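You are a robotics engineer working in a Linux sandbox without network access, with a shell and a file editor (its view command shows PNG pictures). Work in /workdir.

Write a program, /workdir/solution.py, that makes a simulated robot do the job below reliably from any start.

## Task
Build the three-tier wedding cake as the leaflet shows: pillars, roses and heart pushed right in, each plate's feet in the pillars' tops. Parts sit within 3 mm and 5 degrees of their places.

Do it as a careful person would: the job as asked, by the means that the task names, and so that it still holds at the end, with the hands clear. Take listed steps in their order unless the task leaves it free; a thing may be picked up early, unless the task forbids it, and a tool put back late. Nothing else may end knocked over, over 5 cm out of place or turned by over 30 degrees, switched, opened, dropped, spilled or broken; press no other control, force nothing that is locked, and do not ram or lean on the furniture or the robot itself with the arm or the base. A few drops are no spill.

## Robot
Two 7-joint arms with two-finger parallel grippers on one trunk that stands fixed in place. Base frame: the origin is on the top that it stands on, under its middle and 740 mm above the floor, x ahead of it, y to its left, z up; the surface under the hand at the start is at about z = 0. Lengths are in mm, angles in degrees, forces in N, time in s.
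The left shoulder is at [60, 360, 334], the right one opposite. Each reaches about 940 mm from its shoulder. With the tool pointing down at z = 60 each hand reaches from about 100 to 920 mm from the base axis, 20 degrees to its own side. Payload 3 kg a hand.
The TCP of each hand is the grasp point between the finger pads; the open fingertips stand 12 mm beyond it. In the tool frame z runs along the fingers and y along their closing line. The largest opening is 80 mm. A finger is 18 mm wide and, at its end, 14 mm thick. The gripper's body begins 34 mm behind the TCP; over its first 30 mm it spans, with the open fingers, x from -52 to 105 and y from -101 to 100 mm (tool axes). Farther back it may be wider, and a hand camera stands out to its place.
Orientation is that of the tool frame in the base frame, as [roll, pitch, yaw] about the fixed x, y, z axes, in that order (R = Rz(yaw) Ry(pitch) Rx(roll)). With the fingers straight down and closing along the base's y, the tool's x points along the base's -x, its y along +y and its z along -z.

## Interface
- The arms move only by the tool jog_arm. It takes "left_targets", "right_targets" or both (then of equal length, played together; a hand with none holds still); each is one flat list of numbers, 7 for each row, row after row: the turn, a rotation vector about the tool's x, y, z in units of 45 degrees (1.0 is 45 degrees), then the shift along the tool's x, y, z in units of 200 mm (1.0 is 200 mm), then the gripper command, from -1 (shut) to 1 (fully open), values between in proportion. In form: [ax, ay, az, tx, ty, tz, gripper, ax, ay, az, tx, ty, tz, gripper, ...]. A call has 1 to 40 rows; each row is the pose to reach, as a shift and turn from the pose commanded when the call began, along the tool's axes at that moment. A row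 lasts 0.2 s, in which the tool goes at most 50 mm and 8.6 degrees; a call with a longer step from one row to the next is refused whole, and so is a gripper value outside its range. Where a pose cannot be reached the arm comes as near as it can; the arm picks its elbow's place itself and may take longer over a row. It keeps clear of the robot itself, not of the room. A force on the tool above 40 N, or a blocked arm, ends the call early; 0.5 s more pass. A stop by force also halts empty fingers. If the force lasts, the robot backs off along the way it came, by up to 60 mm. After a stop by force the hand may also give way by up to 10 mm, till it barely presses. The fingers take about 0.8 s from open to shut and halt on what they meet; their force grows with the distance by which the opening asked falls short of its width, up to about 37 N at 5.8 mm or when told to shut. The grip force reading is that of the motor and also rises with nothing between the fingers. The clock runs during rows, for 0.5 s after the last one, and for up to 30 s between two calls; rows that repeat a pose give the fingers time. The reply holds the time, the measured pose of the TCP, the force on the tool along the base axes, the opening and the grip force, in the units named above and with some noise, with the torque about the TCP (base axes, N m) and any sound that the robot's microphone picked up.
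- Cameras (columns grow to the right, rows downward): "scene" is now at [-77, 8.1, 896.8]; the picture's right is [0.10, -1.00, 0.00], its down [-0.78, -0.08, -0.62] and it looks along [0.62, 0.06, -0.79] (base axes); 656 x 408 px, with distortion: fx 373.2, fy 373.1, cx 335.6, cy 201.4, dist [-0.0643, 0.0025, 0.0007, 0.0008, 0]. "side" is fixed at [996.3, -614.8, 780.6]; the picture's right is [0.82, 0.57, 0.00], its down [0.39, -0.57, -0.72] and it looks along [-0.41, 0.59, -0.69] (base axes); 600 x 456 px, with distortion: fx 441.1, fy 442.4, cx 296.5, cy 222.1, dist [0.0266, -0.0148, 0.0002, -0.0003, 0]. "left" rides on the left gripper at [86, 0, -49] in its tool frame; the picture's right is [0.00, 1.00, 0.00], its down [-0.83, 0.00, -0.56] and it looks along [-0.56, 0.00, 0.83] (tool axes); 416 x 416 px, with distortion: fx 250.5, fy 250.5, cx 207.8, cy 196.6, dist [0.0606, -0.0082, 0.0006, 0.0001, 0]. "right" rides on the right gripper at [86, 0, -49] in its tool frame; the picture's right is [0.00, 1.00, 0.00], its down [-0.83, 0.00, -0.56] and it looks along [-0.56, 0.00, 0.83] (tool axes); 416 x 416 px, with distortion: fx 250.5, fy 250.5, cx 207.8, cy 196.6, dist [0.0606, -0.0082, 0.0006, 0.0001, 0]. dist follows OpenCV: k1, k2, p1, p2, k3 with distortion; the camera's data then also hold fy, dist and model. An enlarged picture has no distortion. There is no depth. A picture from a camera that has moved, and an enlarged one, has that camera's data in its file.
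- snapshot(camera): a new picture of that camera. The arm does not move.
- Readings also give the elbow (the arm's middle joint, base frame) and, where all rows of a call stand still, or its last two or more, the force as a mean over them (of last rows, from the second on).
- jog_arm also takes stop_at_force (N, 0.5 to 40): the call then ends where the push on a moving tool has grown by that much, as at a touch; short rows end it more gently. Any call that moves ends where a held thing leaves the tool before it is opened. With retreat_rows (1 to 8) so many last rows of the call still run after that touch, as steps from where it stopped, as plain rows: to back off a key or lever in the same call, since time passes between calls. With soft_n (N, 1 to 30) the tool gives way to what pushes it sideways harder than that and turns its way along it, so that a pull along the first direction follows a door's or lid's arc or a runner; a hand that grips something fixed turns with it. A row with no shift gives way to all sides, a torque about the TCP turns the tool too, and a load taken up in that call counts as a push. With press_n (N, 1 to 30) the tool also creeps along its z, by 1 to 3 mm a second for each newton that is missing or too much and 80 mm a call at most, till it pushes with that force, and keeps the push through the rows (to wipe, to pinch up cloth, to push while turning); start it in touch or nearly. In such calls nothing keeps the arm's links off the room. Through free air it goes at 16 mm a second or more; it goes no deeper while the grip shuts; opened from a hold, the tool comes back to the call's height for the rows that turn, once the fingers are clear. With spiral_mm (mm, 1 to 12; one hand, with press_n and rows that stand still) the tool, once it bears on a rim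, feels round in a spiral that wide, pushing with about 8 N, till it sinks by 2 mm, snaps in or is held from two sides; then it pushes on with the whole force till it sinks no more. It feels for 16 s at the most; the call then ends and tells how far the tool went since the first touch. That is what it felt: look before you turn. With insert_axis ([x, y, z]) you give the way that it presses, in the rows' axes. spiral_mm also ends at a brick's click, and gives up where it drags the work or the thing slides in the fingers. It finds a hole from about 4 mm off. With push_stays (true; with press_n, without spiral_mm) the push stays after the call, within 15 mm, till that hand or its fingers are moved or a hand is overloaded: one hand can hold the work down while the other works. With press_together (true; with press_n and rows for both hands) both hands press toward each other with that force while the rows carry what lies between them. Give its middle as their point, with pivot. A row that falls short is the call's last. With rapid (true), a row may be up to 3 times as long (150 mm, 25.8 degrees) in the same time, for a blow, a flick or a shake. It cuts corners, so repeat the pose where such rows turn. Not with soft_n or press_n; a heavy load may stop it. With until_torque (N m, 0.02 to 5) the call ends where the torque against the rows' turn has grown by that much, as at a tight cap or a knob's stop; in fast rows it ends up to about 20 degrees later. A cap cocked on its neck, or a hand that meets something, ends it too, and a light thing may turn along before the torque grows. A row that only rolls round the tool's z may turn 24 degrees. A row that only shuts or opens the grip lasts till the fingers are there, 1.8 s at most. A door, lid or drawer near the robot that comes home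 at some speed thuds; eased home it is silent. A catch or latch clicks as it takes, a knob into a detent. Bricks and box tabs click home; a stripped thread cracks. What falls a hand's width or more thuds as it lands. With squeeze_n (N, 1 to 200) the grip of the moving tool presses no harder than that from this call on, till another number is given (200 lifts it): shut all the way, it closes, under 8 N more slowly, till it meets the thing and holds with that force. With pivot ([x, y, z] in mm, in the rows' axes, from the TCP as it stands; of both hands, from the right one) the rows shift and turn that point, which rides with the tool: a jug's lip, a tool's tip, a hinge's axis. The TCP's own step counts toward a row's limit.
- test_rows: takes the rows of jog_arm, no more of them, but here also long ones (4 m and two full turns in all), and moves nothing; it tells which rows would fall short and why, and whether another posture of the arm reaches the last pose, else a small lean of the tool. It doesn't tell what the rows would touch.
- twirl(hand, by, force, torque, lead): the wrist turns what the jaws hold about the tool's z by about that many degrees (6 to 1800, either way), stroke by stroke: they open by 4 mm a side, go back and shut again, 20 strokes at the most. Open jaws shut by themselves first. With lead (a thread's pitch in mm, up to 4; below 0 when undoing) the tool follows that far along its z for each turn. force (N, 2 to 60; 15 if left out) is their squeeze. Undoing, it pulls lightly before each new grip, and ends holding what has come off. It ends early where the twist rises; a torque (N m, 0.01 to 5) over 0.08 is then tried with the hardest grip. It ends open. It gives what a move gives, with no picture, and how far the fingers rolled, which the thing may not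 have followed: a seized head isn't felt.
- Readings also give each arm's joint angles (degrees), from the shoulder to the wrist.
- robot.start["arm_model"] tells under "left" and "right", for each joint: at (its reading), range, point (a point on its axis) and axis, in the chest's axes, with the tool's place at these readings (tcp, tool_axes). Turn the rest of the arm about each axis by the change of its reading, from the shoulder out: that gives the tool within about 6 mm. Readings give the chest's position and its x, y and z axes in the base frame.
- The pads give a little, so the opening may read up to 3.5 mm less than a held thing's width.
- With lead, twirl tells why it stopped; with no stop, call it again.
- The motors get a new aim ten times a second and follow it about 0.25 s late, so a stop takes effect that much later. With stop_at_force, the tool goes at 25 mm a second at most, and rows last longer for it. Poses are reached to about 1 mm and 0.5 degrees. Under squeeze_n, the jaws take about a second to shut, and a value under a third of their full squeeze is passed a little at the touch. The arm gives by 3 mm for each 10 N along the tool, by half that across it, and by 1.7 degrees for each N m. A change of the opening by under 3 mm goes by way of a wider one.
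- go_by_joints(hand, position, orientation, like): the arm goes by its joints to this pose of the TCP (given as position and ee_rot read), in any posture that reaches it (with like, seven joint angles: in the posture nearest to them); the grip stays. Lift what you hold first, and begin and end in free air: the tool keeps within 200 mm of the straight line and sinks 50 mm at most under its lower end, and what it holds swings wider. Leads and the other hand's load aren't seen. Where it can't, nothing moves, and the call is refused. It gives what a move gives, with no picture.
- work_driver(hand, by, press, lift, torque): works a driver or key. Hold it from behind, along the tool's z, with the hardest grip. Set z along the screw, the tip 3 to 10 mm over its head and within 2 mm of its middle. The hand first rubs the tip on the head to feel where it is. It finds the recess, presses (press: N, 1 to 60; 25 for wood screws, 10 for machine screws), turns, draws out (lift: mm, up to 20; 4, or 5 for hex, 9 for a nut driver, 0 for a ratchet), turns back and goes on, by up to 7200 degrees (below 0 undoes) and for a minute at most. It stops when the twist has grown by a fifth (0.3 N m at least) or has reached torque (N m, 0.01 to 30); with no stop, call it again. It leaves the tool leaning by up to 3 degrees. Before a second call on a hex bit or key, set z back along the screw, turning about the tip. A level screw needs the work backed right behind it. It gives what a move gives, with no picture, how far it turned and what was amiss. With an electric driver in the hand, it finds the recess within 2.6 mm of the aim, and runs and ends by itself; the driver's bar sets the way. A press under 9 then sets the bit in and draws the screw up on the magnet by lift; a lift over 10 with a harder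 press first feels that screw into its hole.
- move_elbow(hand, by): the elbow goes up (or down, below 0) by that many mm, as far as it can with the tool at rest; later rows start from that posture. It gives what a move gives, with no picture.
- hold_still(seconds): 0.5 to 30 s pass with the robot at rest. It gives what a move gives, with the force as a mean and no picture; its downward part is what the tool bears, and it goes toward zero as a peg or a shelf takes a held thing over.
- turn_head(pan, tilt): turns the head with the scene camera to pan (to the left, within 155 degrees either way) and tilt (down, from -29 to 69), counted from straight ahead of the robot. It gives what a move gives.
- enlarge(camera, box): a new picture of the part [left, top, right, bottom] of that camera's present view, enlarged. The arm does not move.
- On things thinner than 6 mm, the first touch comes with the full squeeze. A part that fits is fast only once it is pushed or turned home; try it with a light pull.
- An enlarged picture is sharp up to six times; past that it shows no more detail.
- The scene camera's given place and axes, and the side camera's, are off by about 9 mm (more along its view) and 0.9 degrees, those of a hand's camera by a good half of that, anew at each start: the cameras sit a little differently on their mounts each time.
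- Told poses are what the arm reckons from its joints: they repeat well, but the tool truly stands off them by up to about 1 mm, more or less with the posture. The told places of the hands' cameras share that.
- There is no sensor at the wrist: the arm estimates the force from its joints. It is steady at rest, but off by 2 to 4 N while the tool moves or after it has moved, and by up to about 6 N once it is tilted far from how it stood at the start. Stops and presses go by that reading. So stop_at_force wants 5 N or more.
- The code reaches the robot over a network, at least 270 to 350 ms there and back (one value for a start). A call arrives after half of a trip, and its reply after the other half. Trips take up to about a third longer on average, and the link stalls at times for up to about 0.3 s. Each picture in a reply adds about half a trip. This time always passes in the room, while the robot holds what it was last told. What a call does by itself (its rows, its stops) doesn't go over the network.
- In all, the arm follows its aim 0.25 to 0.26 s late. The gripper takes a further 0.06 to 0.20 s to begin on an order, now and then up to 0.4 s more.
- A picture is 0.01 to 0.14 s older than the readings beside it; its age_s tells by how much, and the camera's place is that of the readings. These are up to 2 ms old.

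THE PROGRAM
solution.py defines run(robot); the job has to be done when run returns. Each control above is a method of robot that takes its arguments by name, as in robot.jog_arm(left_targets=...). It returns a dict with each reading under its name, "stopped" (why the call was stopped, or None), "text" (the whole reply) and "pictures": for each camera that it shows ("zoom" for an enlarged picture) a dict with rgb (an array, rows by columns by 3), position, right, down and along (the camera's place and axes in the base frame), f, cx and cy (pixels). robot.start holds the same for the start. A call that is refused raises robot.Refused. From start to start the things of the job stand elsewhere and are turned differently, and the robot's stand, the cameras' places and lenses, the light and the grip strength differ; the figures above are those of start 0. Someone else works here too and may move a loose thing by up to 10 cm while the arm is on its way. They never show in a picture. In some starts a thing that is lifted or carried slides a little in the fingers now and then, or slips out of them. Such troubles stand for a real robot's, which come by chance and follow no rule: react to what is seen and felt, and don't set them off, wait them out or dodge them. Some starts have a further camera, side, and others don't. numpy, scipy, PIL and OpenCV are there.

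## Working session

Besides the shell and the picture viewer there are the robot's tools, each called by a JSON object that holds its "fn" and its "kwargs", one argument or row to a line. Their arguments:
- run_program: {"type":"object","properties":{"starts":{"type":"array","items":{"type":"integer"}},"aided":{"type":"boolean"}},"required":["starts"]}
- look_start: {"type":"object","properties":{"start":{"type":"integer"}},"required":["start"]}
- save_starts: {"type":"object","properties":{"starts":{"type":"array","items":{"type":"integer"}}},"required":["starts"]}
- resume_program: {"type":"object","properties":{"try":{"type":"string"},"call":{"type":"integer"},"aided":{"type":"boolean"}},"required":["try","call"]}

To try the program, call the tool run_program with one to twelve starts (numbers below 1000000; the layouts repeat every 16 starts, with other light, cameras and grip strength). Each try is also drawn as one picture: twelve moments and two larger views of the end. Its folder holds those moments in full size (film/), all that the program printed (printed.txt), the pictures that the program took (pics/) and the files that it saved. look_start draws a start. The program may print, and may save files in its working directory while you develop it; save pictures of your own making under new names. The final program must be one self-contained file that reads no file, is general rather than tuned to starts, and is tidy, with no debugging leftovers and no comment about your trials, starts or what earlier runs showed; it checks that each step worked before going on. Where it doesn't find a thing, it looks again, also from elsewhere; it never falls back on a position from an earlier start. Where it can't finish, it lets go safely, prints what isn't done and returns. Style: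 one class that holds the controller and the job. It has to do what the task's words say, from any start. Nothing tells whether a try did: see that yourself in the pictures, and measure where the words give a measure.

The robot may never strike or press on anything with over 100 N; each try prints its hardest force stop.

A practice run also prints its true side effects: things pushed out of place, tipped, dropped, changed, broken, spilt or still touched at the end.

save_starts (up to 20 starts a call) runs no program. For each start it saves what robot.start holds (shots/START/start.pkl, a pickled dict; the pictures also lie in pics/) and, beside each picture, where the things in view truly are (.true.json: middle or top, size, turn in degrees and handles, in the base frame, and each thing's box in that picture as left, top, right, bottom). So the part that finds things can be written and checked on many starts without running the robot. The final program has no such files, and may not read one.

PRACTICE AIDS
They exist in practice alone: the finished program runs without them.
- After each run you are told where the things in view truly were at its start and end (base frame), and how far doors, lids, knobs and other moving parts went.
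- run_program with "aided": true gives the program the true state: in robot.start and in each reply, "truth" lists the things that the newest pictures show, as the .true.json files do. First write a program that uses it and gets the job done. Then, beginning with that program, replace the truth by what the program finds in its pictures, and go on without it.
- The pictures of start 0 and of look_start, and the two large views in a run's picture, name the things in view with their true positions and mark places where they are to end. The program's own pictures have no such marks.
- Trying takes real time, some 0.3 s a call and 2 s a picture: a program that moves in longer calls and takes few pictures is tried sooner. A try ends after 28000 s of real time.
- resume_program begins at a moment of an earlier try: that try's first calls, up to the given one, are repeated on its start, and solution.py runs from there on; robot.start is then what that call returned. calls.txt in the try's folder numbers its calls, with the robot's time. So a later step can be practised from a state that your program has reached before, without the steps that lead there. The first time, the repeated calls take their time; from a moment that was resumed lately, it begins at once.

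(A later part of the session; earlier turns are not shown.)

```bash
cd /workdir; for d in runs/026_*; do echo == $d; cat $d/printed.txt | head; grep 'SETBACK\|STOP\|CRADLE\| sag' $d/trace.txt | cut -c1-200; done; cat src/d_look.py src/e_fit.py
```

```text
== runs/026_start304
The cake is built.
394/570 #209   . jog r 19 [562.7  98.1 127.2] t117.5 y29.4 lag [0.5  0.25] F [ 0.2 -1.1 -0.4] gap 17.40 9.60 STOP stopped in row 19 (right hand): the force on the tool changed by as much as was asked;
428/608 #223 CRADLE [(30, 0, 80, 12), (30, 0, -99, 12)]
468/651 #237  sag left 0.8/0.8/0.8 [([502.0, 389.0, 70.0], 0)]
468/652 #238  sag right 1.8/2.0/2.0 [([502.0, 389.0, 70.0], 0)]
479/669 #241  sag left 1.2/1.5/1.5 [([615.0, 99.0, 198.0], 0)]
479/670 #242  sag right 1.8/2.0/1.8 [([615.0, 99.0, 197.0], 0)]
493/688 #246  sag left -0.8/-0.5/-0.5 [([616.0, 100.0, 174.0], 0)]
493/690 #247  sag right -0.5/-0.2/-0.5 [([616.0, 100.0, 174.0], 0)]
728/1008 #366   . jog l 16 [615.3  96.3 339.4] t179.2 y89.8 lag [0.58 0.19] F [1.  0.8 1.3] gap 4.80 9.90 STOP stopped in row 16 (left hand): the force on the tool changed by as much as was asked; the
== runs/026_start309
The cake is built.
352/480 #185   . jog r 19 [566.6  50.4 127.9] t178.9 y-15.3 lag [0.54 0.2 ] F [0.  2.5 1.8] gap 17.80 10.20 STOP stopped in row 19 (right hand): the force on the tool changed by as much as was asked; 
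380/533 #197 CRADLE [(27, 180, 28, 3), (27, 0, -151, 8)]
437/585 #211  sag right 2.5/2.8/2.5 [([565.0, 320.0, 69.0], 0)]
447/599 #214  sag right 2.2/2.5/2.5 [([615.0, 50.0, 197.0], 1)]
461/618 #218  sag right 0.0/0.0/0.0 [([615.0, 50.0, 174.0], 0)]
== runs/026_start314
The cake is built.
485/695 #241 CRADLE [(30, 0, 44, 7), (30, 0, -135, 4)]
542/755 #255  sag left 2.0/2.0/1.8 [([537.0, 271.0, 70.0], 0)]
542/756 #256  sag right 1.5/1.5/1.5 [([537.0, 271.0, 70.0], 0)]
552/772 #258  sag left 0.5/0.5/0.5 [([615.0, 49.0, 199.0], 0)]
552/773 #259  sag right 0.8/0.8/0.8 [([615.0, 49.0, 199.0], 0)]
566/796 #263  sag left -0.2/-0.2/-0.2 [([615.0, 50.0, 174.0], 0)]
566/797 #264  sag right -1.0/-1.0/-1.0 [([615.0, 50.0, 174.0], 0)]
== runs/026_start316
The cake is built.
360/499 #191 CRADLE [(30, 0, 47, 11), (30, 0, -132, 12)]
398/540 #205  sag left 3.2/3.2/3.2 [([521.0, 244.0, 69.0], 1)]
398/542 #206  sag right 1.0/0.8/0.8 [([521.0, 244.0, 69.0], 1)]
408/555 #208  sag left 1.2/1.2/1.0 [([615.0, 0.0, 199.0], 0)]
408/556 #209  sag right 0.2/0.2/0.0 [([615.0, 0.0, 199.0], 0)]
422/579 #213  sag left 0.2/0.2/0.2 [([615.0, 0.0, 174.0], 0)]
422/580 #214  sag right -0.5/-0.5/-0.5 [([615.0, 0.0, 174.0], 0)]
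== runs/026_start318
The cake is built.
543/765 #270 CRADLE [(27, 180, 30, 3), (27, 0, -149, 11)]
605/825 #284  sag right 2.2/2.2/2.2 [([553.0, 289.0, 68.0], 1)]
615/838 #287  sag right 0.5/0.5/0.5 [([618.0, 50.0, 196.0], 2)]
629/862 #291  sag right -0.2/-0.2/0.0 [([615.0, 50.0, 174.0], 0)]
777/1074 #360   . jog r 17 [634.1  19.  231.4] t105.4 y134.7 lag [1.02 0.28] F [-3.3  1.8 -0.4] gap 17.50 9.90 STOP stopped in row 17 (right hand): the force on the tool changed by as much as was aske
836/1160 #390   . jog r 7 [615.2  49.5 306.3] t178.9 y-117.8 lag [2.39 0.21] F [0.4 0.8 1.8] gap 62.60 5.00 STOP stopped in row 7 (right hand): the force on the tool changed by as much as was asked; t
== runs/026_start319
The cake is built.
239/319 #125   . jog l 16 [575.5 119.6 111.1] t179.1 y120.1 lag [0.74 0.35] F [0.  0.3 2.3] gap 31.00 10.30 STOP stopped in row 16 (left hand): the force on the tool changed by as much as was asked; t
376/554 #201 CRADLE [(30, 180, 21, 11), (30, 0, -158, 7)]
419/600 #214  sag right -0.2/0.0/-0.2 [([592.0, 292.0, 71.0], 0)]
429/615 #216  sag right 0.2/0.2/0.0 [([616.0, 50.0, 199.0], 0)]
443/633 #220  sag right -0.5/-0.5/-0.5 [([616.0, 50.0, 174.0], 0)]

    # ---------------------------------------------------------------- pictures

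    def photo(self, hand, point=None, size=0):
        """A picture from a hand's camera: all that it sees, or a field size mm wide round a point."""
        arm = self.arms[hand]
        width = arm.camera["rgb"].shape[0]
        corner, side = np.zeros(2), width
        if point is not None:
            x, y, depth = carry(inv(self.tool(hand) @ arm.mount @ arm.skew), [point])[0]
            side = np.clip(size * arm.camera["f"] / depth, width / 6, width)
            middle = np.array([x, y]) * arm.camera["f"] / depth + [arm.camera["cx"], arm.camera["cy"]]
            corner = np.clip(middle - side / 2, 0, width - side)
        picture = self.call("enlarge", camera=hand, box=[int(v) for v in (*corner, *corner + side)])["pictures"]["zoom"]
        told = np.eye(4)
        told[:3] = np.c_[picture["right"], picture["down"], picture["along"], picture["position"]]
        view = SimpleNamespace(hand=hand, told=told, rgb=picture["rgb"].astype(np.float32), told_f=picture["f"],
                               middle=np.array([picture["cx"], picture["cy"]]), maps={}, grippers=[
                solid for side in HANDS
                for solid in self.gripper_solids(self.tool(side), self.gap(side))])
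        return self.rectify(view)

    def rectify(self, view):
        """Gives a picture its camera's pose and focal length as far as they are calibrated."""
        arm = self.arms[view.hand]
        view.pose, view.f = moved(view.told @ arm.skew, arm.bias), view.told_f * arm.focus
        return view

    @staticmethod
    def project(view, points):
        local = carry(inv(view.pose), points)
        return local[..., :2] / np.maximum(local[..., 2:], 1) * view.f + view.middle

    @staticmethod
    def unproject(view, pixels, z):
        """Where the rays through these pixels meet the level z."""
        rays = np.c_[(pixels - view.middle) / view.f, np.ones(len(pixels))] @ view.pose[:3, :3].T
        return view.pose[:3, 3] + rays * ((z - view.pose[2, 3]) / np.minimum(rays[:, 2:], -1e-3))

    @staticmethod
    def sample(image, pixels, outside=0):
        flat = pixels.reshape(-1, pixels.shape[-2], 2).astype(np.float32)
        values = cv2.remap(image, flat, None, cv2.INTER_LINEAR, borderValue=(outside,) * 4)
        return values.reshape(pixels.shape[:-1] + image.shape[2:])

    def viewpoints(self, hand, point, slants, ranges, solids, yaws=range(0, 360, 30), near=25):
        """Options for looking at a point, slanted from the vertical by so much, with nothing in the line of sight.

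        After a setback their costs are shuffled a little, so that the next look comes from elsewhere.
        """
        arm, options = self.arms[hand], []
        for (i, slant), (j, reach), yaw in product(enumerate(slants), enumerate(ranges), yaws):
            lens = frame(point, yaw + 90, 0, 180 - slant) @ frame((0, 0, -reach))
            sight = np.linspace(point, lens[:3, 3], int(reach / 10))[int(near / 10):-3]
            if self.clearance(np.c_[sight, np.linspace(0, 4, len(sight))], solids, enough=1) > 0:
                pose = lens @ inv(arm.mount @ arm.skew)
                cost = 12 * (i + j) + self.effort(hand, pose) + self.random.uniform(0, 20 * min(self.setbacks, 4))
                options.append(SimpleNamespace(path=[pose], yaw=yaw, cost=cost))
        return options

    def look(self, hand, point, size, slants=(34, 20, 48), ranges=(230, 290), at=None, **more):
        """Brings a hand's camera to bear on a point (of the thing at) and takes a picture."""
        options = self.viewpoints(hand, point, slants, ranges, self.obstacles(at), **more)
        option = next(self.plan(hand, options, self.obstacles(), spare=25), None)
        if option is None:
            raise Setback(f"the {hand} camera cannot look at {np.round(point)}")
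        self.go(hand, option)
        return self.photo(hand, point, size)

    # ---------------------------------------------------------------- holes and the cameras' calibration

    def holes(self, view, z):
        """The round dark holes in bright level surfaces at the height z: rows of x, y, z and radius."""
        grey = cv2.GaussianBlur(view.rgb.mean(2), (0, 0), 0.7)
        scale = view.f / norm(self.unproject(view, np.array([grey.shape]) / 2, z)[0] - view.pose[:3, 3])
        ground = cv2.morphologyEx(grey, cv2.MORPH_CLOSE, np.ones((int(12 * scale) * 2 + 3,) * 2, np.uint8))
        shade = grey / (ground + 1)
        count, labels, stats, _ = cv2.connectedComponentsWithStats((shade < 0.75).astype(np.uint8))
        spokes, found = ring(1, 32), []
        for label in np.nonzero((stats[:, 4] > 6) & (stats[:, 4] < 500 * scale ** 2))[0]:
            rows, columns = np.nonzero(labels == label)
            points = self.unproject(view, np.c_[columns, rows], z)
            centre = points.mean(0)
            spread = np.sqrt(np.maximum(np.linalg.eigvalsh(np.cov(points[:, :2].T)), 0)) * 2
            radius = spread.mean()
            if shade[rows, columns].min() > 0.5 or spread[0] < 0.7 * spread[1] or not 2.5 < radius < 11:
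                continue
            for _ in range(2):
                steps = np.linspace(radius - 2 - 1 / scale, radius + 2 + 2 / scale, 80)
                values = self.sample(grey, self.project(view, centre + spokes[:, None] * steps[:, None]))
                outer = values[:, -8:].mean(1, keepdims=True)
                radii = steps[-1 - np.argmax(values[:, ::-1] < 0.8 * outer, 1)]
                terms = np.c_[spokes[:, :2], np.ones(len(spokes))]
                *shift, radius = circle = np.linalg.lstsq(terms, radii, rcond=None)[0]
                centre[:2] += shift
            if np.std(radii - terms @ circle) < 0.3 + 0.3 / scale and outer.min() > 0.7 * outer.max():
                found.append([*centre, radius])
        return np.array(found).reshape(-1, 4)

    @staticmethod
    def triangle(holes, radius, tolerance=0.08):
        """The frame of three big holes that lie evenly round a circle, with x to the one nearest the robot."""
        best, pose = tolerance, None
        for three in combinations(holes[holes[:, 3] > 6, :3], 3):
            centre = np.mean(three, 0)
            arms = (three - centre)[:, :2] @ [1, 1j]
            error = np.abs(np.abs(arms) / radius - 1).max()
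            if error < best:
                best, pose = error, frame(centre, 180 + wrap(np.angle((arms ** 3).sum(), deg=True) / 3 - 180, 120))
        return pose

    def sight_cake(self, view):
        """The bottom tier's pose by its holes, and those that a picture shows with their pixels; None if too few."""
        holes = self.holes(view, BOTTOM.top)
        pose = self.triangle(holes, norm(TALL_SEATS[0]))
        if pose is None:
            return None
        gaps = norm(carry(pose, BOTTOM.sockets)[:, None] - holes[:, :3], axis=2)
        seen = gaps.min(1) < 5
        if seen.sum() < 4:
            return None
        pixels = self.project(view, holes[gaps.argmin(1)[seen], :3])
        return SimpleNamespace(view=view, pose=pose, points=BOTTOM.sockets[seen], pixels=pixels)

    def calibrate(self, hand, tier):
        """Finds how the camera really sits on the hand from several views of the bottom tier's six holes."""
        arm, sightings = self.arms[hand], []
        bearing = heading(tier.pose[:3, 3] - arm.points[1])
        for turn, slant, reach in (-140, 22, 300), (-80, 42, 230), (-10, 45, 300), (25, 15, 220), (85, 30, 260):
            yaws = bearing + SIDE[hand] * turn + np.array([-12, 0, 12])
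            try:
                view = self.look(hand, tier.pose[:3, 3], 215, (slant, 34), (reach, 320), tier, yaws=yaws)
            except Setback:
                continue
            sighting = self.sight_cake(view)
            if sighting:
                tier.pose = sighting.pose
                sightings.append(sighting)
        if len(sightings) < 4:
            raise Setback("the bottom tier's holes were not seen often enough")

        def misfit(x):
            arm.skew, arm.focus, errors = twist(x[:6]), 1 + x[6] / 100, [x[:7] / [60, 60, 60, 6, 6, 6, 6]]
            for seen in sightings:
                pixels = self.project(self.rectify(seen.view), carry(frame(x[7:10], x[10]), seen.points))
                errors.append((pixels - seen.pixels).ravel() * 250 / seen.view.f)
            return np.concatenate(errors)

        arm.bias = np.zeros(3)
        start = np.r_[np.zeros(7), tier.pose[:3, 3], 180 + wrap(heading(tier.pose[:3, 0]) - 180, 120)]
        result = least_squares(misfit, start, loss="soft_l1", f_scale=0.3)
        error = np.sqrt(np.mean(misfit(result.x) ** 2))
        if error > 0.6:
            arm.skew, arm.focus = np.eye(4), 1.0
            raise Setback(f"the {hand} camera's views of the bottom tier do not agree")
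        spots = carry(tier.pose, np.r_[ring(25, 24), ring(65, 24)])
        icing = np.concatenate([self.sample(seen.view.rgb, self.project(seen.view, spots)) for seen in sightings])
        arm.icing = np.log(icing[icing.max(1) <= min(245, np.median(icing.max(1)))] + 4).mean(0)
        return frame(result.x[7:10], result.x[10])

    # ---------------------------------------------------------------- finding shapes in pictures

    def colour(self, view, name):
        """How much each pixel has the named colour, from 0 to 1, judged against the cake's icing."""
        if name not in view.maps:
            light = np.log(cv2.GaussianBlur(view.rgb, (0, 0), 0.8) + 4) - self.arms[view.hand].icing
            bright = light[..., 1]
            red, blue = light[..., 0] - bright, light[..., 2] - bright
            margins = {
                "table": [(blue - red - 0.24) / 0.1],
                "pale": [(0.24 - blue + red) / 0.1, (0.1 - red) / 0.08, (blue + 0.12) / 0.08, (bright + 0.65) / 0.25],
                "wood": [(red - 0.08) / 0.1, (-0.07 - blue) / 0.16, (red + 0.52 * blue) / 0.05],
                "gold": [(-0.2 - blue) / 0.16, (-0.5 * blue - red) / 0.05, (red + 0.02) / 0.05],
                "rose": [np.maximum(np.minimum(red - 0.42, blue), np.minimum(-0.03 - red, -0.1 - blue)) / 0.15]}[name]
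            view.maps[name] = np.clip(np.min(margins, 0) + 0.5, 0, 1).astype(np.float32)
        return view.maps[name]

    def edges(self, view, name, blur):
        """At one scale: the picture's gradient tensor, and the gradient of the named colour."""
        def slopes(image):
            image = cv2.GaussianBlur(image, (0, 0), blur) * (blur * 2.5 / 8)
            return cv2.Sobel(image, -1, 1, 0), cv2.Sobel(image, -1, 0, 1)

        if blur not in view.maps:
            x, y = slopes(np.log(view.rgb + 25))
            view.maps[blur] = np.dstack([(x * x).sum(2), (x * y).sum(2), (y * y).sum(2)])
        if (name, blur) not in view.maps:
            view.maps[name, blur] = np.dstack(slopes(self.colour(view, name)))
        return view.maps[blur], view.maps[name, blur]

    def visible(self, view, points, solids):
        """Which points lie inside the picture with nothing in front of them."""
        pixels = self.project(view, points)
        seen = ((pixels > 3) & (pixels < view.rgb.shape[0] - 4)).all(1)
        rays = view.pose[:3, 3] - points
        reach = norm(rays, axis=1).min()
        steps = np.r_[1.5, np.arange(5, 40, 5), np.arange(40, reach - 35, 9)][:, None, None]
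        sight = points + steps * rays / norm(rays, axis=1, keepdims=True)
        bundle = sight.mean(1)
        girth = norm(sight - bundle[:, None], axis=2).max(1)
        for solid in solids + view.grippers:
            near = distance(solid, bundle) < girth
            if near.any():
                seen &= distance(solid, sight[near].reshape(-1, 3)).reshape(-1, len(points)).min(0) > 0
        return seen

    def outline(self, view, sort, pose, solids):
        """Visible points on a thing's outline, in its own frame, with their outward normals in the picture."""
        faces = [face for face in sort.faces if carry(inv(pose), [view.pose[:3, 3]])[0, 2] > face[0, 2] + 30]
        hulls = []
        for piece in sort.pieces + faces:
            pixels = self.project(view, carry(pose, piece))
            order = cv2.convexHull(pixels.astype(np.float32), returnPoints=False)[:, 0]
            order = np.r_[order, order[0]]
            along = np.diff(pixels[order], axis=0)
            normals = along[:, ::-1] * (1, -1) / (norm(along, axis=1, keepdims=True) + 1e-9)
            hulls.append((piece[order], np.r_[0, np.cumsum(norm(along, axis=1))], normals,
                          (normals * pixels[order[:-1]]).sum(1)))
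        spacing = sum(hull[1][-1] for hull in hulls) / 220
        points, outward = [], []
        for i, (corners, lengths, normals, _) in enumerate(hulls):
            stations = np.arange(spacing / 2, lengths[-1], spacing)
            spots = np.column_stack([np.interp(stations, lengths, column) for column in corners.T])
            normals = normals[np.searchsorted(lengths, stations) - 1]
            beyond = self.project(view, carry(pose, spots)) + 0.7 * normals
            free = np.ones(len(spots), bool)
            for j, hull in enumerate(hulls[:len(sort.pieces)]):
                if j != i and i < len(sort.pieces):
                    free &= (beyond @ hull[2].T - hull[3]).max(1) > 0
            points.append(spots[free])
            outward.append(normals[free] * (-1 if i >= len(sort.pieces) and sort.peg else 1))
        points, outward = np.concatenate(points), np.concatenate(outward)
        seen = self.visible(view, carry(pose, points), solids)
        return points[seen], outward[seen]

    def match(self, view, sort, poses, outline, blur):
        """How well each point of the outline lies on an edge of the picture, for each of the poses."""
        points, (x, y) = outline[0], outline[1].T
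        pixels = self.project(view, carry(poses, points))
        tensor, slope = (self.sample(image, pixels) for image in self.edges(view, sort.colour, blur))
        across = tensor[..., 0] * x * x + 2 * tensor[..., 1] * x * y + tensor[..., 2] * y * y
        across, along = np.sqrt(np.abs([across, tensor[..., 0] + tensor[..., 2] - across]))
        edge = across / (across + 0.15) - along / (along + 0.15)
        return edge - 0.5 * (slope[..., 0] * x + slope[..., 1] * y)

    def fit(self, sort, pose, views, spread, solids, axes=np.eye(4), rounds=10):
        """The pose near the given one at which a thing's outline suits the pictures best, and how well it does.

        spread says by how much the pose may be off: three shifts and three turns, in the given axes.
        """
        pivot = axes.copy()
        pivot[:3, 3] = carry(pose, [sort.middle])[0]
        local, spread = inv(pivot) @ pose, np.array(spread, float)
        mean, shape = np.zeros(6), np.eye(6)
        for step in range(rounds):
            if step % 3 == 0:
                outlines = [self.outline(view, sort, pivot @ twist(mean * spread) @ local, solids) for view in views]
                seen = [(view, outline) for view, outline in zip(views, outlines) if len(outline[0]) > 15]
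                if not seen:
                    return pose, 0.0
            trials = mean + self.random.standard_normal((300 if step < 2 else 120, 6)) @ shape.T
            poses = pivot @ twist(trials * spread) @ local
            scores = -0.002 * (trials ** 2).sum(1)
            for view, outline in seen:
                scatter = np.median(self.project(view, carry(poses[:30], outline[0][::8])).std(0).max(1))
                blur = 2 ** int(np.clip(np.log2(scatter + 1e-9) - 0.5, 0, 3))
                scores += self.match(view, sort, poses, outline, blur).mean(1) / len(seen)
            best = trials[np.argsort(-scores)[:16]]
            mean = best.mean(0)
            shape = np.linalg.cholesky(0.9 * np.cov(best.T) + 0.2 * shape @ shape.T + 1e-9 * np.eye(6))
        pose = pivot @ twist(mean * spread) @ local
        return pose, self.quality(sort, pose, views, solids)

    def quality(self, sort, pose, views, solids):
        """How surely the pictures show the thing at this pose: near 0 for not at all, over 0.4 for plainly."""
        marks = []
        for view in views:
            outline, core = self.outline(view, sort, pose, solids), carry(pose, sort.core)
            core = core[self.visible(view, core, solids)]
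            if len(outline[0]) > 15 and len(core) > 5:
                filled = self.sample(self.colour(view, sort.colour), self.project(view, core)).mean()
                blur = 1.5 if view.f < 2.2 * norm(core[0] - view.pose[:3, 3]) else 3
                scores, normals = self.match(view, sort, pose[None], outline, blur)[0], outline[1]
                pinned = np.linalg.eigvalsh(normals.T * np.maximum(scores, 0.01) @ normals)
                typical = np.sort(scores)[len(scores) // 10:-len(scores) // 4].mean()
                marks.append(typical * min(1, filled / 0.7) * min(1, 5 * pinned[0] / pinned[1], len(core) / 18))
        return float(np.mean(marks)) if marks else 0.0

    def accounted_for(self, view, colour):
        """The pixels that known things of a colour take up."""
        taken = np.zeros(view.rgb.shape[:2], np.uint8)
        for thing in self.things:
            for piece in thing.kind.pieces if thing.kind.colour == colour else []:
                points = carry(thing.pose, piece)
                if carry(inv(view.pose), points)[:, 2].min() > 50:
                    cv2.fillConvexPoly(taken, cv2.convexHull(self.project(view, points).round().astype(np.int32)), 1)
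        return cv2.dilate(taken, np.ones((3, 3), np.uint8)) > 0

    def guesses(self, sort, view, levels):
        """Poses of rest, on surfaces at these levels, in which a thing would cover a new patch of its colour."""
        solids, mask = self.clutter(), self.colour(view, sort.colour)
        scale = view.f / (view.pose[2, 3] - 40)
        stride = max(1, int(sort.width * scale / 6))
        small = cv2.resize(mask, None, fx=0.25, fy=0.25, interpolation=cv2.INTER_AREA)
        standout = mask - 0.8 * cv2.resize(cv2.GaussianBlur(small, (0, 0), 0.1 * sort.width * scale), mask.shape)
        standout[self.accounted_for(view, sort.colour)] = 0
        pixels = np.argwhere(cv2.blur(standout, (stride, stride))[::stride, ::stride] > 0.22)[:, ::-1] * stride
        found = []
        for level, stance in product(levels, sort.stances if len(pixels) else []):
            if level and not grounded(sort, stance):
                continue
            middle, neck = carry(moved(stance, level * UP), [sort.middle, (sort.peg + 3) * UP])
            spots = self.unproject(view, pixels, middle[2])
            spots = spots[(np.abs(spots[:, :2] - (560, 40)) < (400, 640)).all(1)]
            for solid in solids:
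                spots = spots[(distance(solid, spots) > 0) & (distance(solid, spots + neck - middle) > 0)]
            if level:
                under, over = (np.min([distance(solid, spots * (1, 1, 0) + z * UP) for solid in solids], 0)
                               for z in (level - 2, level + 2))
                spots = spots[(under < 0) & (over > 0)]
            if len(spots):
                shifts = spots - middle + level * UP
                scores = self.sample(standout, self.project(view, carry(stance, sort.core) + shifts[:, None])).mean(1)
                found += [(scores[i], moved(stance, shifts[i])) for i in np.argsort(-scores)[:25] if scores[i] > 0.1]
        return [pose for _, pose in sorted(found, key=lambda guess: -guess[0])]

    def search(self, sort, view, count, levels):
        """Where a picture may show further things of a sort: pairs of pose and quality."""
        tried, found = [], []
        for pose in self.guesses(sort, view, levels):
            spot = carry(pose, [sort.middle])[0]
            if len(tried) < 4 * count + 3 and not any(norm(spot - other) < 0.8 * sort.width and pose[:3, 2] @ axis > 0.5
                                                      and abs(spot[2] - other[2]) < 5 for other, axis in tried):
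                tried.append((spot, pose[:3, 2]))
                size, turn = 2 + sort.width / 14, 0 if sort.round and tilt(pose) < 45 else 6
                found.append(self.fit(sort, pose, [view], (size, size, 0, 0, 0, turn), self.clutter(), rounds=7))
        return found
```

```bash
cd /workdir && cat src/f_find.py src/i_job.py src/z_run.py; sed -n 25,45p src/c_motion.py
```

```text
    # ---------------------------------------------------------------- keeping track of the things

    def having(self, sort):
        return [thing for thing in self.things if thing.kind is sort]

    def add(self, sort, pose, placed=False):
        self.things.append(SimpleNamespace(kind=sort, pose=pose, placed=placed, studied=placed))
        return self.things[-1]

    def forget(self, thing):
        self.things = [other for other in self.things if other is not thing]

    @staticmethod
    def centre(sort, pose):
        return carry(pose, [sort.middle])[0]

    def carriers(self, sort):
        return [hand for hand, arm in self.arms.items() if arm.load is not None and arm.load.kind is sort]

    def missing(self, sort):
        return sort.count - len(self.carriers(sort)) - len(self.having(sort))

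    @staticmethod
    def nearer_first(point):
        return HANDS if point[1] > 0 else HANDS[::-1]

    def take_stock(self, view, sorts, levels):
        """Drops the loose things that a picture shows to be gone, then adds the missing ones that it shows."""
        for thing in [thing for thing in self.things if not thing.placed]:
            sort, solids = thing.kind, self.clutter(thing)
            if (self.visible(view, carry(thing.pose, sort.core), solids).mean() > 0.7
                    and self.fit(sort, thing.pose, [view], (2, 2, 0, 0, 0, 1), solids, rounds=6)[1] < 0.15):
                self.forget(thing)
        for sort in filter(self.missing, sorts):
            hits = self.search(sort, view, self.missing(sort), levels if sort.peg else (0,))
            for pose, mark in sorted(hits, key=lambda hit: -hit[1]):
                core = carry(pose, sort.core)
                if mark > 0.25 and self.missing(sort) and not any(
                        self.covered(view, core, other) for other in self.things if other.kind.colour == sort.colour):
                    close = self.photo(view.hand, core.mean(0), 1.3 * sort.length + 50)
                    pose, mark = self.fit(sort, pose, [close], self.slack(sort, pose, 2, 0), self.clutter(), rounds=8)
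                    if sort.peg and 0.6 * sort.sure < mark < sort.sure:
                        pose, mark = self.fit(sort, pose, [close], (2, 2, 0, 4, 4, 4), self.clutter())
                    if mark > sort.sure:
                        self.add(sort, pose)

    def covered(self, view, points, thing):
        """Whether most of these points fall on a known thing of a like size in the picture."""
        hull = cv2.convexHull(self.project(view, carry(thing.pose, thing.kind.bulk[:, :3])).astype(np.float32))
        inside = [cv2.pointPolygonTest(hull, tuple(pixel), False) > 0 for pixel in self.project(view, points)]
        return np.mean(inside) > 0.5 and thing.kind.width < 3 * np.ptp(points, axis=0).max()

    @staticmethod
    def slack(sort, pose, across, up):
        """How far a thing at rest may be off a pose, for a fit: an upright one stays upright."""
        lean = 0 if tilt(pose) < 1 else 4
        return across, across, up, lean, lean, 0 if sort.round and not lean else 4

    def tour(self):
        """Yields the number of one station after another, with the picture from there."""
        for number, (hand, point, slants, reach, yaws) in enumerate(STATIONS):
            try:
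                if self.arms[OTHER[hand]].aim[2, 3] < 300:
                    self.park(OTHER[hand])
                view = self.look(hand, np.array(point), 2000, slants, (reach,), yaws=yaws, near=200)
            except Setback:
                continue
            yield number, view

    def scan(self, sorts):
        """Looks over the table until nothing of these sorts is missing."""
        for number, view in self.tour() if any(map(self.missing, sorts)) else []:
            tops = {round(thing.pose[2, 3]) for sort in (BOTTOM, MIDDLE, TOP) for thing in self.having(sort)}
            self.take_stock(view, sorts, (0, 12, BLOCK_HEIGHT, *tops) if number > 2 else (0,))
            self.overviews[number], view.maps = view, {}
            if not any(map(self.missing, sorts)):
                break
        blocks = [solid for thing in self.things if thing.kind.colour == "wood" for solid in self.solids(thing)]
        for part in [thing for thing in self.things if thing.kind.peg and not thing.studied]:
            if tilt(part.pose) > 1 or all(distance(solid, part.pose[None, :3, 3])[0] > -5 for solid in blocks):
                self.study(part)

    def study(self, part):
        """Makes out, from two sides, how a part that is out of its block lies, and what is next to it."""
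        sort, spot = part.kind, self.centre(part.kind, part.pose)
        hand = self.nearer_first(spot)[0]
        views = [self.look(hand, spot, 230, (25, 12, 40), (260, 320), part)]
        yaws = heading(views[0].pose[:3, 2]) + np.r_[70:300:20]
        views.append(self.look(hand, spot, 230, (30, 42, 15), (260, 320), part, yaws=yaws))
        self.forget(part)
        for thing in self.things:
            if not thing.placed and norm(self.centre(thing.kind, thing.pose) - spot) < 130:
                spread = self.slack(thing.kind, thing.pose, 2, 0)
                pose, mark = self.fit(thing.kind, thing.pose, views, spread, self.clutter(thing))
                thing.pose = self.squared(thing.kind, pose) if mark > thing.kind.sure else thing.pose
        level = max(carry(part.pose, sort.bulk[:, :3])[:, 2].min(), 0) if tilt(part.pose) > 45 else 0
        hits = [hit for view in views for hit in self.search(sort, view, 1, {0, level if level > 8 else 0})]
        best = sort.sure, None
        for pose in [part.pose] + [pose for pose, _ in sorted(hits, key=lambda hit: -hit[1])[:5]]:
            if norm(self.centre(sort, pose) - spot) < 60:
                for lean in (0, 10) if tilt(pose) < 1 else (10,):
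                    turn = 0 if sort.round and not lean else 8
                    pose, mark = self.fit(sort, pose, views, (4, 4, 5, lean, lean, turn), self.clutter(), rounds=14)
                    best = max(best, (mark - lean / 200, pose), key=lambda entry: entry[0])
        if best[1] is not None:
            self.add(sort, self.squared(sort, best[1])).studied = True

    @staticmethod
    def squared(sort, pose):
        """A round part's pose with its x level, since its turn about its own axis means nothing."""
        return spun(pose, np.cross(UP, pose[:3, 2])) if sort.round and tilt(pose) > 1 else pose

    def refit(self, thing, views):
        """Brings a thing's pose up to date from these pictures; it is forgotten if the last one does not show it."""
        sort, solids = thing.kind, self.clutter(thing)
        spread = np.array(self.slack(sort, thing.pose, 3, 1.5 if sort.peg else 0))
        spread[2:5] *= len(views) > 1
        pose, _ = self.fit(sort, thing.pose, views, spread, solids)
        if self.quality(sort, pose, views[-1:], solids) < 0.6 * sort.sure:
            self.forget(thing)
            raise Setback(f"the {sort.name} is no longer where it was")
        thing.pose = spun(pose, thing.pose[:3, 0]) if sort.round else pose

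    def survey(self):
        """Looks for whatever is missing; a block or the leaflet that a whole scan did not show is not sought again."""
        self.scan([sort for sort in KINDS if not any(sort is lost for lost in self.given_up)])
        self.given_up = [sort for sort in (LEAFLET, PILLAR_BLOCK, FLOWER_BLOCK) if self.missing(sort)]

    def loose(self, sort):
        """The things of a sort that are still to be placed, upright ones first."""
        self.survey()
        things = [thing for thing in self.having(sort) if not thing.placed]
        if not things:
            raise Setback(f"no {sort.name} was found")
        return sorted(things, key=lambda thing: (round(tilt(thing.pose) / 30), thing.studied))

    def orient(self):
        """Finds the bottom tier, calibrates both cameras on it and ties both arms to one frame."""
        self.things = []
        sighting = next(filter(None, (self.sight_cake(view) for _, view in self.tour())), None)
        if sighting is None:
            raise Setback("the bottom tier was not found")
        tier = self.add(BOTTOM, sighting.pose)
        poses = {hand: self.calibrate(hand, tier) for hand in HANDS[::-1]}
        middle = np.mean([pose[:3, 3] for pose in poses.values()], 0)
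        tier.pose = frame((*middle[:2], BOTTOM.top), heading(sum(pose[:3, 0] for pose in poses.values())))
        tier.placed = True
        for hand, arm in self.arms.items():
            arm.bias = tier.pose[:3, 3] - poses[hand][:3, 3]
            arm.aim = moved(arm.aim, arm.bias)

    def find_cake(self):
        """Checks where the cake stands by its outline, and how it is turned by the dark of its holes and roses."""
        cake, hand = self.having(BOTTOM)[0], min(HANDS, key=lambda hand: self.arms[hand].load is not None)
        placed = [thing for thing in self.things if thing.placed]
        self.park(OTHER[hand])
        view = self.look(hand, cake.pose[:3, 3], 2000, (12, 25), (450,), near=400)

        def paleness(poses, points):
            return self.sample(self.colour(view, "pale"), self.project(view, carry(poses, points))).mean(1)

        poses = cake.pose @ twist(lattice(*[range(-132, 133, 6)] * 2, *[[0]] * 4))
        pose = poses[np.argmax(paleness(poses, ring(92, 60)) - paleness(poses, ring(135, 60, -BOTTOM.top)) / 2)]
        pose, mark = self.fit(BOTTOM, pose, [view], (6, 6, 0, 0, 0, 0), self.clutter(*placed), rounds=14)
        dark = [socket + ring(bore / 2, 8) for socket, bore in zip(BOTTOM.sockets, BOTTOM.bores)]
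        dark += [carry(inv(cake.pose) @ rose.pose, ring(13, 24, 43)) for rose in self.having(ROSE) if rose.placed]
        poses = pose @ twist(lattice(*[[0]] * 5, np.arange(-60, 60, 0.5)))
        shade = np.convolve(np.tile(paleness(poses, np.concatenate(dark)), 3), np.ones(9), "same")[240:480]
        pose = poses[shade.argmin()]
        if mark > 0.35 and np.greater(apart(pose, cake.pose), (4, 4)).any():
            motion = pose @ inv(cake.pose)
            for thing in placed:
                thing.pose = motion @ thing.pose

    # ---------------------------------------------------------------- the job

    def recover(self):
        """After a setback: opens empty fingers; if setbacks go on, puts the load down and checks the cake's place."""
        for hand, arm in self.arms.items():
            if np.greater(apart(self.tool(hand), arm.aim), (6, 3)).any():
                arm.aim = self.tool(hand)
            if arm.load is not None:
                arm.load.failures += 1
                if not self.holds(hand):
                    self.let_go(hand, back=0)
                elif arm.load.failures > 3:
                    self.set_down(hand)
        if self.setbacks % 4 == 3 and any(thing.placed for thing in self.things):
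            self.find_cake()

    def persist(self, step, *arguments, tries=10):
        """Runs a step until it works, or raises its last setback."""
        for attempt in range(tries):
            self.setbacks = attempt
            try:
                if attempt:
                    self.recover()
                return step(*arguments)
            except (Setback, self.robot.Refused, ValueError, cv2.error) as trouble:
                print(f"Setback: {trouble}")
                reason = str(trouble)
        raise Setback(reason)

    def withdraw(self, hand):
        if self.arms[hand].load is not None:
            self.set_down(hand)
        self.park(hand)

    def clear_hands(self):
        for hand in HANDS:
            try:
                self.persist(self.withdraw, hand, tries=3)
            except Setback as trouble:
                print(f"The {hand} hand is not clear: {trouble}")

    def build(self):
        steps = [(self.mount_part, ROSE), (self.mount_part, TALL), (self.mount_middle, MIDDLE),
                 (self.mount_part, SHORT), (self.mount_top, TOP), (self.mount_part, HEART)]
        try:
            self.persist(self.orient, tries=3)
            try:
                self.persist(self.make_room, tries=4)
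            except Setback:
                self.clear_hands()
            for step, sort in steps:
                while sum(thing.placed for thing in self.having(sort)) < sort.count:
                    self.persist(step, sort)
        except Setback as trouble:
            print(f"Giving up: {trouble}")
        self.clear_hands()
        undone = [sort.name for _, sort in steps if sum(thing.placed for thing in self.having(sort)) < sort.count]
        print("Not done: " + ", ".join(undone) if undone else "The cake is built.")


def run(robot):
    CakeBuilder(robot).build()
        points = carry(chest, model["point"])
        axes = np.array(model["axis"]) @ chest[:3, :3].T
        axes /= norm(axes, axis=1, keepdims=True)
        screws = np.zeros((7, 4, 4))
        screws[:, :3, :3] = np.cross(np.eye(3), axes[:, None])
        screws[:, :3, 3] = np.cross(points, axes)
        told = frame(start[hand + "_position"], *start[hand + "_ee_rot"][::-1])
        return SimpleNamespace(
            points=points, axes=axes, screws=screws, squares=screws @ screws, tool=chest @ tool,
            zero=np.array(model["at"]), limits=np.array(model["range"]).T + [[5], [-5]],
            camera=camera, mount=inv(told) @ lens, skew=np.eye(4), focus=1.0, icing=None, bias=np.zeros(3),
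            aim=told, gap=80.0, load=None)

    def call(self, control, **arguments):
        reply = getattr(self.robot, control)(**arguments)
        if "left_position" in reply:
            self.reading = reply
        return reply

    def tool(self, hand):
        at = self.reading[hand + "_position"] + self.arms[hand].bias
```

```bash
cd /workdir && cat src/g_pegs.py
```

```text
    # ---------------------------------------------------------------- taking up and putting down

    def approach(self, hand, thing, grip):
        """The option of taking a thing with a grip: from afar, from near, into the grip and up."""
        hold = thing.pose @ grip.tool
        path = [moved(hold @ frame((0, 0, -back)), rise * UP)
                for back, rise in ((45, 75), (45, 0), (20, 0), (0, 0), (0, thing.kind.peg + 25))]
        slope = 180 - tilt(hold)
        return SimpleNamespace(path=path, grip=grip, gap=grip.opening, slope=slope,
                               cost=grip.cost + 0.4 * slope + self.effort(hand, hold))

    def approaches(self, hand, thing):
        """Yields the ways to take a thing; there are none for a part that lies under something."""
        sort, solids = thing.kind, self.obstacles(thing)
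        rooms = [self.clearance(sort.bulk, solids[1:], moved(thing.pose, rise * UP)) for rise in range(0, 70, 8)]
        if tilt(thing.pose) > 45 and min(rooms) < min(rooms[0], 1) - 2:
            return iter([])
        options = [self.approach(hand, thing, grip) for grip in sort.grips if (thing.pose @ grip.tool)[2, 2] < -0.5]
        return self.plan(hand, options, solids)

    def holds(self, hand):
        width = self.arms[hand].load.grip.width
        return 0.6 * width < self.gap(hand) < width + 9

    def take(self, hand, thing, option):
        """Goes for a thing, looking at it twice on the way, grips it and lifts it."""
        arm, sort, grip, views = self.arms[hand], thing.kind, option.grip, []
        arm.gap = grip.opening
        self.go(hand, option)
        for stage in (1, 2):
            views.append(self.photo(hand, self.centre(sort, thing.pose), 1.2 * sort.length + 40))
            self.refit(thing, views)
            option = next(self.plan(hand, [self.approach(hand, thing, grip)], self.obstacles(thing)), None)
            if option is None:
                raise Setback(f"there is no room to take the {sort.name} this way")
            self.ease(hand, option.path[stage])
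        reached = self.ease(hand, option.path[3], step=4, stop_at_force=7)
        if reached:
            self.grip(hand, 0, sort.squeeze)
        arm.load = SimpleNamespace(kind=sort, grasp=inv(grip.tool), grip=grip, origin=thing.pose, failures=0)
        if not reached or not self.holds(hand):
            self.let_go(hand)
            self.forget(thing)
            raise Setback(f"the fingers missed the {sort.name}")
        self.forget(thing)
        if not self.jog({hand: [moved(arm.aim, (sort.peg + 25) * UP)]}, stop_at_force=12) or not self.holds(hand):
            raise Setback(f"the {sort.name} did not come up in the fingers")

    def let_go(self, hand, back=60):
        """Opens the fingers and draws them back."""
        arm = self.arms[hand]
        opening, arm.load = arm.load.grip.opening, None
        self.grip(hand, opening)
        self.jog({hand: [arm.aim @ frame((0, 0, -back))]}, step=20)

    def free_spots(self):
        """Places on the bare table with room round them, the roomiest first."""
        spots = lattice(range(440, 800, 30), range(-500, 560, 30), [0])
        room = np.min([distance(solid, spots + 20 * UP) for solid in self.obstacles()[1:]], 0)
        bare = [max(self.sample(self.colour(view, "table"), self.project(view, spot + ring(70, 12))).mean()
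                    for view in self.overviews.values()) > 0.9 for spot in spots]
        order = np.argsort(norm(spots - (600, 0, 0), axis=1) / 8 - np.minimum(room, 130))
        return spots[order][np.array(bare)[order] & (room[order] > 70)]

    def set_down(self, hand):
        """Puts what a hand holds on the bare table; a peg part so that it can be taken up well, if that can be."""
        arm, tolls, choice = self.arms[hand], {}, None
        sort, spots = arm.load.kind, self.free_spots()
        spots = spots[np.argsort(SIDE[hand] * spots[:, 1] < 0, kind="stable")][:15:3]
        stances = [stance for stance in sort.stances if grounded(sort, stance)]
        for spot, stance in product(spots, stances[::-1][::4] + stances[:1]):
            pose, options = moved(stance, spot - self.centre(sort, stance) * (1, 1, 0)), []
            for spin in SPINS if sort.round else (0, 180):
                hold = moved(pose, 1.5 * UP) @ frame(yaw=spin) @ inv(arm.load.grasp)
                if hold[2, 2] < -0.6:
                    options.append(SimpleNamespace(path=[moved(hold, 80 * UP), moved(hold, 20 * UP), hold], pose=pose,
                                                   cost=180 - tilt(hold) + self.effort(hand, hold)))
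            option = next(self.plan(hand, options, self.obstacles(), gap=arm.load.grip.opening), None)
            choice = choice or option
            if option and (not sort.peg or self.choose_grip(SimpleNamespace(kind=sort, pose=pose), tolls)):
                choice = option
                break
        if choice is None:
            raise Setback(f"there is no room to put the {sort.name} down")
        self.go(hand, choice)
        self.move(hand, choice.path[1])
        self.ease(hand, choice.path[2], step=3, stop_at_force=6)
        self.let_go(hand)
        self.add(sort, choice.pose)

    def stroke(self, part, pose, step, side):
        """A hand and its option for dragging a part that lies at a pose by one step, under the shut fingertips.

        side is the share of the step across the part, which rolls that way at half the fingers' speed.
        """
        leans = [frame()]
        leans += [frame((0, 0, 0), yaw, lean) @ frame(yaw=-yaw) for lean in (9, 22) for yaw in range(0, 360, 45)]
        for hand in self.nearer_first(pose[:3, 3]):
            options = []
            for height, lean, yaw in product((part.kind.peg + 2, part.kind.length - 5), leans, range(0, 360, 20)):
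                spot = carry(pose, [height * UP])[0] - side / 2
                start = moved(lean @ frame(yaw=yaw) @ DOWN, spot) @ frame((0, 0, -25))
                path = [moved(start, shift) for shift in (50 * UP, 10 * UP, 0, step + side, step + side + 50 * UP)]
                options.append(SimpleNamespace(path=path, gap=0, cost=2 * tilt(lean) + self.effort(hand, start)))
            for option in self.plan(hand, options, self.obstacles(part), spare=8):
                return hand, option
        return None

    def drag(self, part, way):
        """Drags a lying part along a level vector, or the first part of it. Returns whether the hands can."""
        axis, strokes = part.pose[:3, 2] * (1, 1, 0), []
        side = way - (way @ axis) * axis
        count = 1 + int(max(norm(side) / 12, norm(way) / 55))
        for number in range(count):
            strokes.append(self.stroke(part, moved(part.pose, way * number / count), way / count, side / count))
            if strokes[-1] is None:
                return False
        for hand, option in strokes[:3]:
            arm, (_, near, start, end, _) = self.arms[hand], option.path
            arm.gap = 0
            self.go(hand, option)
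            self.ease(hand, near)
            self.ease(hand, start, step=2, stop_at_force=6)
            self.jog({hand: [arm.aim] * 4 + [moved(arm.aim, (end - start)[:3, 3])]}, step=2, press_n=6)
            self.jog({hand: [moved(arm.aim, 50 * UP)]}, step=15, rest=2)
            arm.aim, part.pose = self.tool(hand), moved(part.pose, way / count)
        self.study(part)
        return True

    def elbow_room(self, part):
        """The most room that a hand would have round it in taking a part; -1 if it cannot."""
        return max([option.room for hand in HANDS for option in islice(self.approaches(hand, part), 5)], default=-1)

    def shift(self, part):
        """Lays an awkward part out in the open, or drags it to where it can be gripped. Returns whether it could."""
        for hand in self.nearer_first(part.pose[:3, 3]):
            for option in self.approaches(hand, part):
                self.take(hand, part, option)
                self.set_down(hand)
                return True
        start, solids, ways = part.pose, self.obstacles(part)[1:], []
        for length, turn in product((22, 34, 65, 100, 140), range(0, 360, 45)) if tilt(start) > 45 else []:
            way = carry(frame(yaw=heading(start[:3, 2]) + turn), [(length, 0, 0)])[0]
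            rooms = [self.clearance(part.kind.bulk, solids, moved(start, way * share))
                     for share in (0, 0.15, 0.4, 0.7, 1)]
            on_table = distance(TABLE_TOP, [self.centre(part.kind, start) + way])[0] < -45
            if on_table and min(rooms) > min(rooms[0], 0) - 2:
                part.pose = moved(start, way)
                room, part.pose = self.elbow_room(part), start
                if room > 2:
                    ways.append((length - 15 * room, way))
        return any(self.drag(part, way) for _, way in sorted(ways, key=lambda entry: entry[0]))

    def make_room(self):
        """Moves the parts that lie where the arms could not get at them past the finished cake."""
        for _ in range(8):
            self.survey()
            cake, fixtures = self.having(BOTTOM)[0].pose, self.fixtures
            self.fixtures = fixtures + [drum(cake, 97, 0, 30), drum(cake, 80, 0, 165)]
            parts = [part for part in self.things if part.kind.peg and not part.placed and tilt(part.pose) > 45
                     and norm((part.pose - cake)[:2, 3]) < 280 and self.elbow_room(part) < 4]
            self.fixtures = fixtures
            if not any(map(self.shift, parts)):
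                break

    # ---------------------------------------------------------------- roses, pillars and the heart

    def insertions(self, hand, sort, grasp, gap):
        """Yields the ways to bring a part that is held like this into one of its free holes.

        A part that is held from above takes the farthest hole, which leaves the near ones for a leaning hand.
        """
        tier, options = self.having(sort.tier)[0], []
        filled = [carry(inv(tier.pose) @ thing.pose, [sort.peg * UP])[0] for thing in self.having(sort) if thing.placed]
        free = [socket for socket in sort.seats if all(norm(socket - other) > 10 for other in filled)]
        free.sort(key=lambda socket: -norm(carry(tier.pose, [socket]) - self.arms[hand].points[1]))
        for (rank, socket), spin in product(enumerate(free), SPINS if sort.round else (90, 270)):
            seat = frame(socket - sort.peg * UP, spin)
            home = tier.pose @ seat @ inv(grasp)
            path = [moved(home, (sort.peg + HOVER) * UP), home, home @ frame((0, 0, -60))]
            cost = self.effort(hand, home) + 30 * rank * (tilt(home) > 160)
            options.append(SimpleNamespace(path=path, seat=seat, cost=cost))
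        return self.plan(hand, options, self.obstacles(), gap=gap)

    def choose_grip(self, part, tolls):
        """The best hand and approach for taking a part and then putting it in; tolls keeps what the latter costs."""
        least, choice = np.inf, None
        for hand in self.nearer_first(part.pose[:3, 3]):
            for option in self.approaches(hand, part):
                grip, key = option.grip, (hand, option.grip.family)
                if option.cost > least - 25:
                    break
                if key not in tolls:
                    way = grip.family and next(self.insertions(hand, part.kind, inv(grip.tool), grip.opening), None)
                    tolls[key] = way.cost if way else np.inf
                if option.cost + tolls[key] < least:
                    least, choice = option.cost + tolls[key], (hand, option)
        return choice

    def fetch(self, sort):
        """Takes up a part so that it can be put in; one that lies too awkwardly is first laid out in the open."""
        for _ in range(6):
            parts, tolls = self.loose(sort), {}
            for part in parts:
                choice = self.choose_grip(part, tolls)
                if choice:
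                    return self.take(choice[0], part, choice[1])
            if not any(map(self.shift, parts)):
                self.forget(parts[0])
                break
        raise Setback(f"the {sort.name} cannot be reached")

    def post_lookout(self, hand, work, point, tier, slants, turns=range(0, 360, 15)):
        """Takes a hand to its work, and the other's camera to where it sees a point there across this one's sight."""
        other, closing = OTHER[hand], heading(work.path[0][:3, 1])
        sight = self.obstacles(tier) + self.arm_solids(hand, work.way[0], pad=0)
        options = self.viewpoints(other, point, slants, (330, 400), sight, closing + np.array(turns), near=12)
        for option in options:
            option.cost += 0.02 * wrap(option.yaw - closing, 180) ** 2
        busy = [solid for joints in work.way[::2] + work.way[-1:] for solid in self.arm_solids(hand, joints, pad=35)]
        option = next(self.plan(other, options, self.obstacles() + busy, spare=20), None)
        if option is not None:
            self.go(other, option)
        self.go(hand, work)
        posted = option is not None and apart(self.tool(other), option.path[0])[0] < 10
        return [hand, other] if posted else [hand]

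    def hole_offset(self, view, tier, near):
        """How far from their known places a tier's holes appear in a picture, going mostly by the one near a point."""
        grey = np.log(cv2.GaussianBlur(view.rgb.mean(2), (0, 0), 0.7) + 10)
        shifts, offsets, weights = lattice(*[np.linspace(-6.5, 6.5, 45)] * 2, [0]), [], []
        for socket, bore in zip(carry(tier.pose, tier.kind.sockets), tier.kind.bores):
            inner, outer = (self.sample(grey, self.project(view, socket + shifts[:, None] + ring(bore + side, 32)))
                            for side in (-0.7, 0.7))
            rim = np.clip((outer - inner) / 0.3, -1, 1).mean(1)
            if rim.max() > 0.75:
                offsets.append(shifts[rim > rim.max() - 0.12].mean(0))
                weights.append((20 + norm(socket - near)) ** -2)
        return np.average(offsets, 0, weights) if offsets else None

    def gauge(self, hand, views):
        """Measures how the load sits in the fingers, which squash it a little if it is cake."""
        load, tool = self.arms[hand].load, self.tool(hand)
        if not self.holds(hand):
            raise Setback(f"the {load.kind.name} slipped out of the fingers")
        squash = 1 if load.kind.peg else (self.gap(hand) + 1.5) / (2 * load.kind.radius)
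        expected = tool @ np.diag([1, squash, 1, 1]) @ load.grasp
        for spread in (2.5, 0.7, 2.5, 1.5, 5, 1.5), (6, 1, 8, 2, 20, 2):
            pose, mark = self.fit(load.kind, expected, views, spread, self.clutter(), tool, rounds=14)
            if mark > 0.15:
                load.grasp = inv(tool) @ pose @ inv(expected) @ tool @ load.grasp
                return
        raise Setback(f"the {load.kind.name} cannot be made out in the fingers")

    def insert(self, hand):
        """Lines the held part up with a hole by sight, pushes it right in, lets go and checks that it sits."""
        load = self.arms[hand].load
        sort, tier = load.kind, self.having(load.kind.tier)[0]
        work = next(self.insertions(hand, sort, load.grasp, load.grip.opening), None)
        if work is None:
            raise Setback(f"the {sort.name} cannot be put in as it is held")
        hole = carry(tier.pose @ work.seat, [sort.peg * UP])[0]
        eyes, offsets = self.post_lookout(hand, work, hole, tier, (62, 52, 70)), {}

        def pictures(height):
            span = height + sort.length
            views = [self.photo(eye, hole + 0.4 * span * UP, span + 50) for eye in eyes]
            for view in views:
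                offset = self.hole_offset(view, tier, hole)
                offsets[view.hand] = offsets.get(view.hand) if offset is None else offset
            if all(offset is None for offset in offsets.values()):
                self.find_cake()
                raise Setback(f"the holes in the {tier.kind.name} were not seen")
            own = np.zeros(3) if offsets[hand] is None else offsets[hand]
            for view in views[1:]:
                view.pose = moved(view.pose, 0 if offsets[view.hand] is None else own - offsets[view.hand])
            return views, moved(tier.pose @ work.seat, own)

        def tool_at(height):
            place = spun(seat, (self.tool(hand) @ load.grasp)[:3, 0]) if sort.round else seat
            return moved(place, (sort.peg + height) * UP) @ inv(load.grasp)

        height = HOVER
        for _ in range(6):
            views, seat = pictures(height)
            self.gauge(hand, views)
            shift, angle = apart(self.tool(hand) @ load.grasp, tool_at(height) @ load.grasp)
            if angle > 10:
                raise Setback(f"the {sort.name} turned in the fingers")
            if height < HOVER and shift < 1.5 and angle < 3:
                depths = np.r_[4, 2:-9:-1.5, -12:4 - sort.peg:-4, np.array([3.5, 2, 0.7, -0.5]) - sort.peg]
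                self.ease(hand, *map(tool_at, depths), stop_at_force=6)
                if self.tool(hand)[2, 3] < tool_at(3 - sort.peg)[2, 3]:
                    break
                self.move(hand, moved(self.arms[hand].aim, (tool_at(9) - self.tool(hand))[2, 3] * UP), step=10)
            else:
                self.ease(hand, tool_at(9), step=10, rest=2)
            height = 9
        else:
            raise Setback(f"the {sort.name} does not go into its hole")
        self.let_go(hand)
        if tier.kind is BOTTOM:
            views = pictures(-sort.peg)[0]
        else:
            views = [self.photo(eye, hole, 2 * sort.length) for eye in eyes]
        pose, mark = self.fit(sort, seat, views, (1, 1, 4, 1, 1, 0 if sort.round else 4), self.clutter())
        shift, angle = apart(pose, seat)
        if mark < 0.15 or shift > 2.5 or angle > 4.5:
            if mark > 0.15:
                self.add(sort, frame(pose[:3, 3], heading(pose[:3, 0]))).studied = True
            raise Setback(f"the {sort.name} does not sit in its place")
        self.add(sort, tier.pose @ work.seat, placed=True)

    def mount_part(self, sort):
        if not self.carriers(sort):
            self.fetch(sort)
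        self.insert(self.carriers(sort)[0])
```

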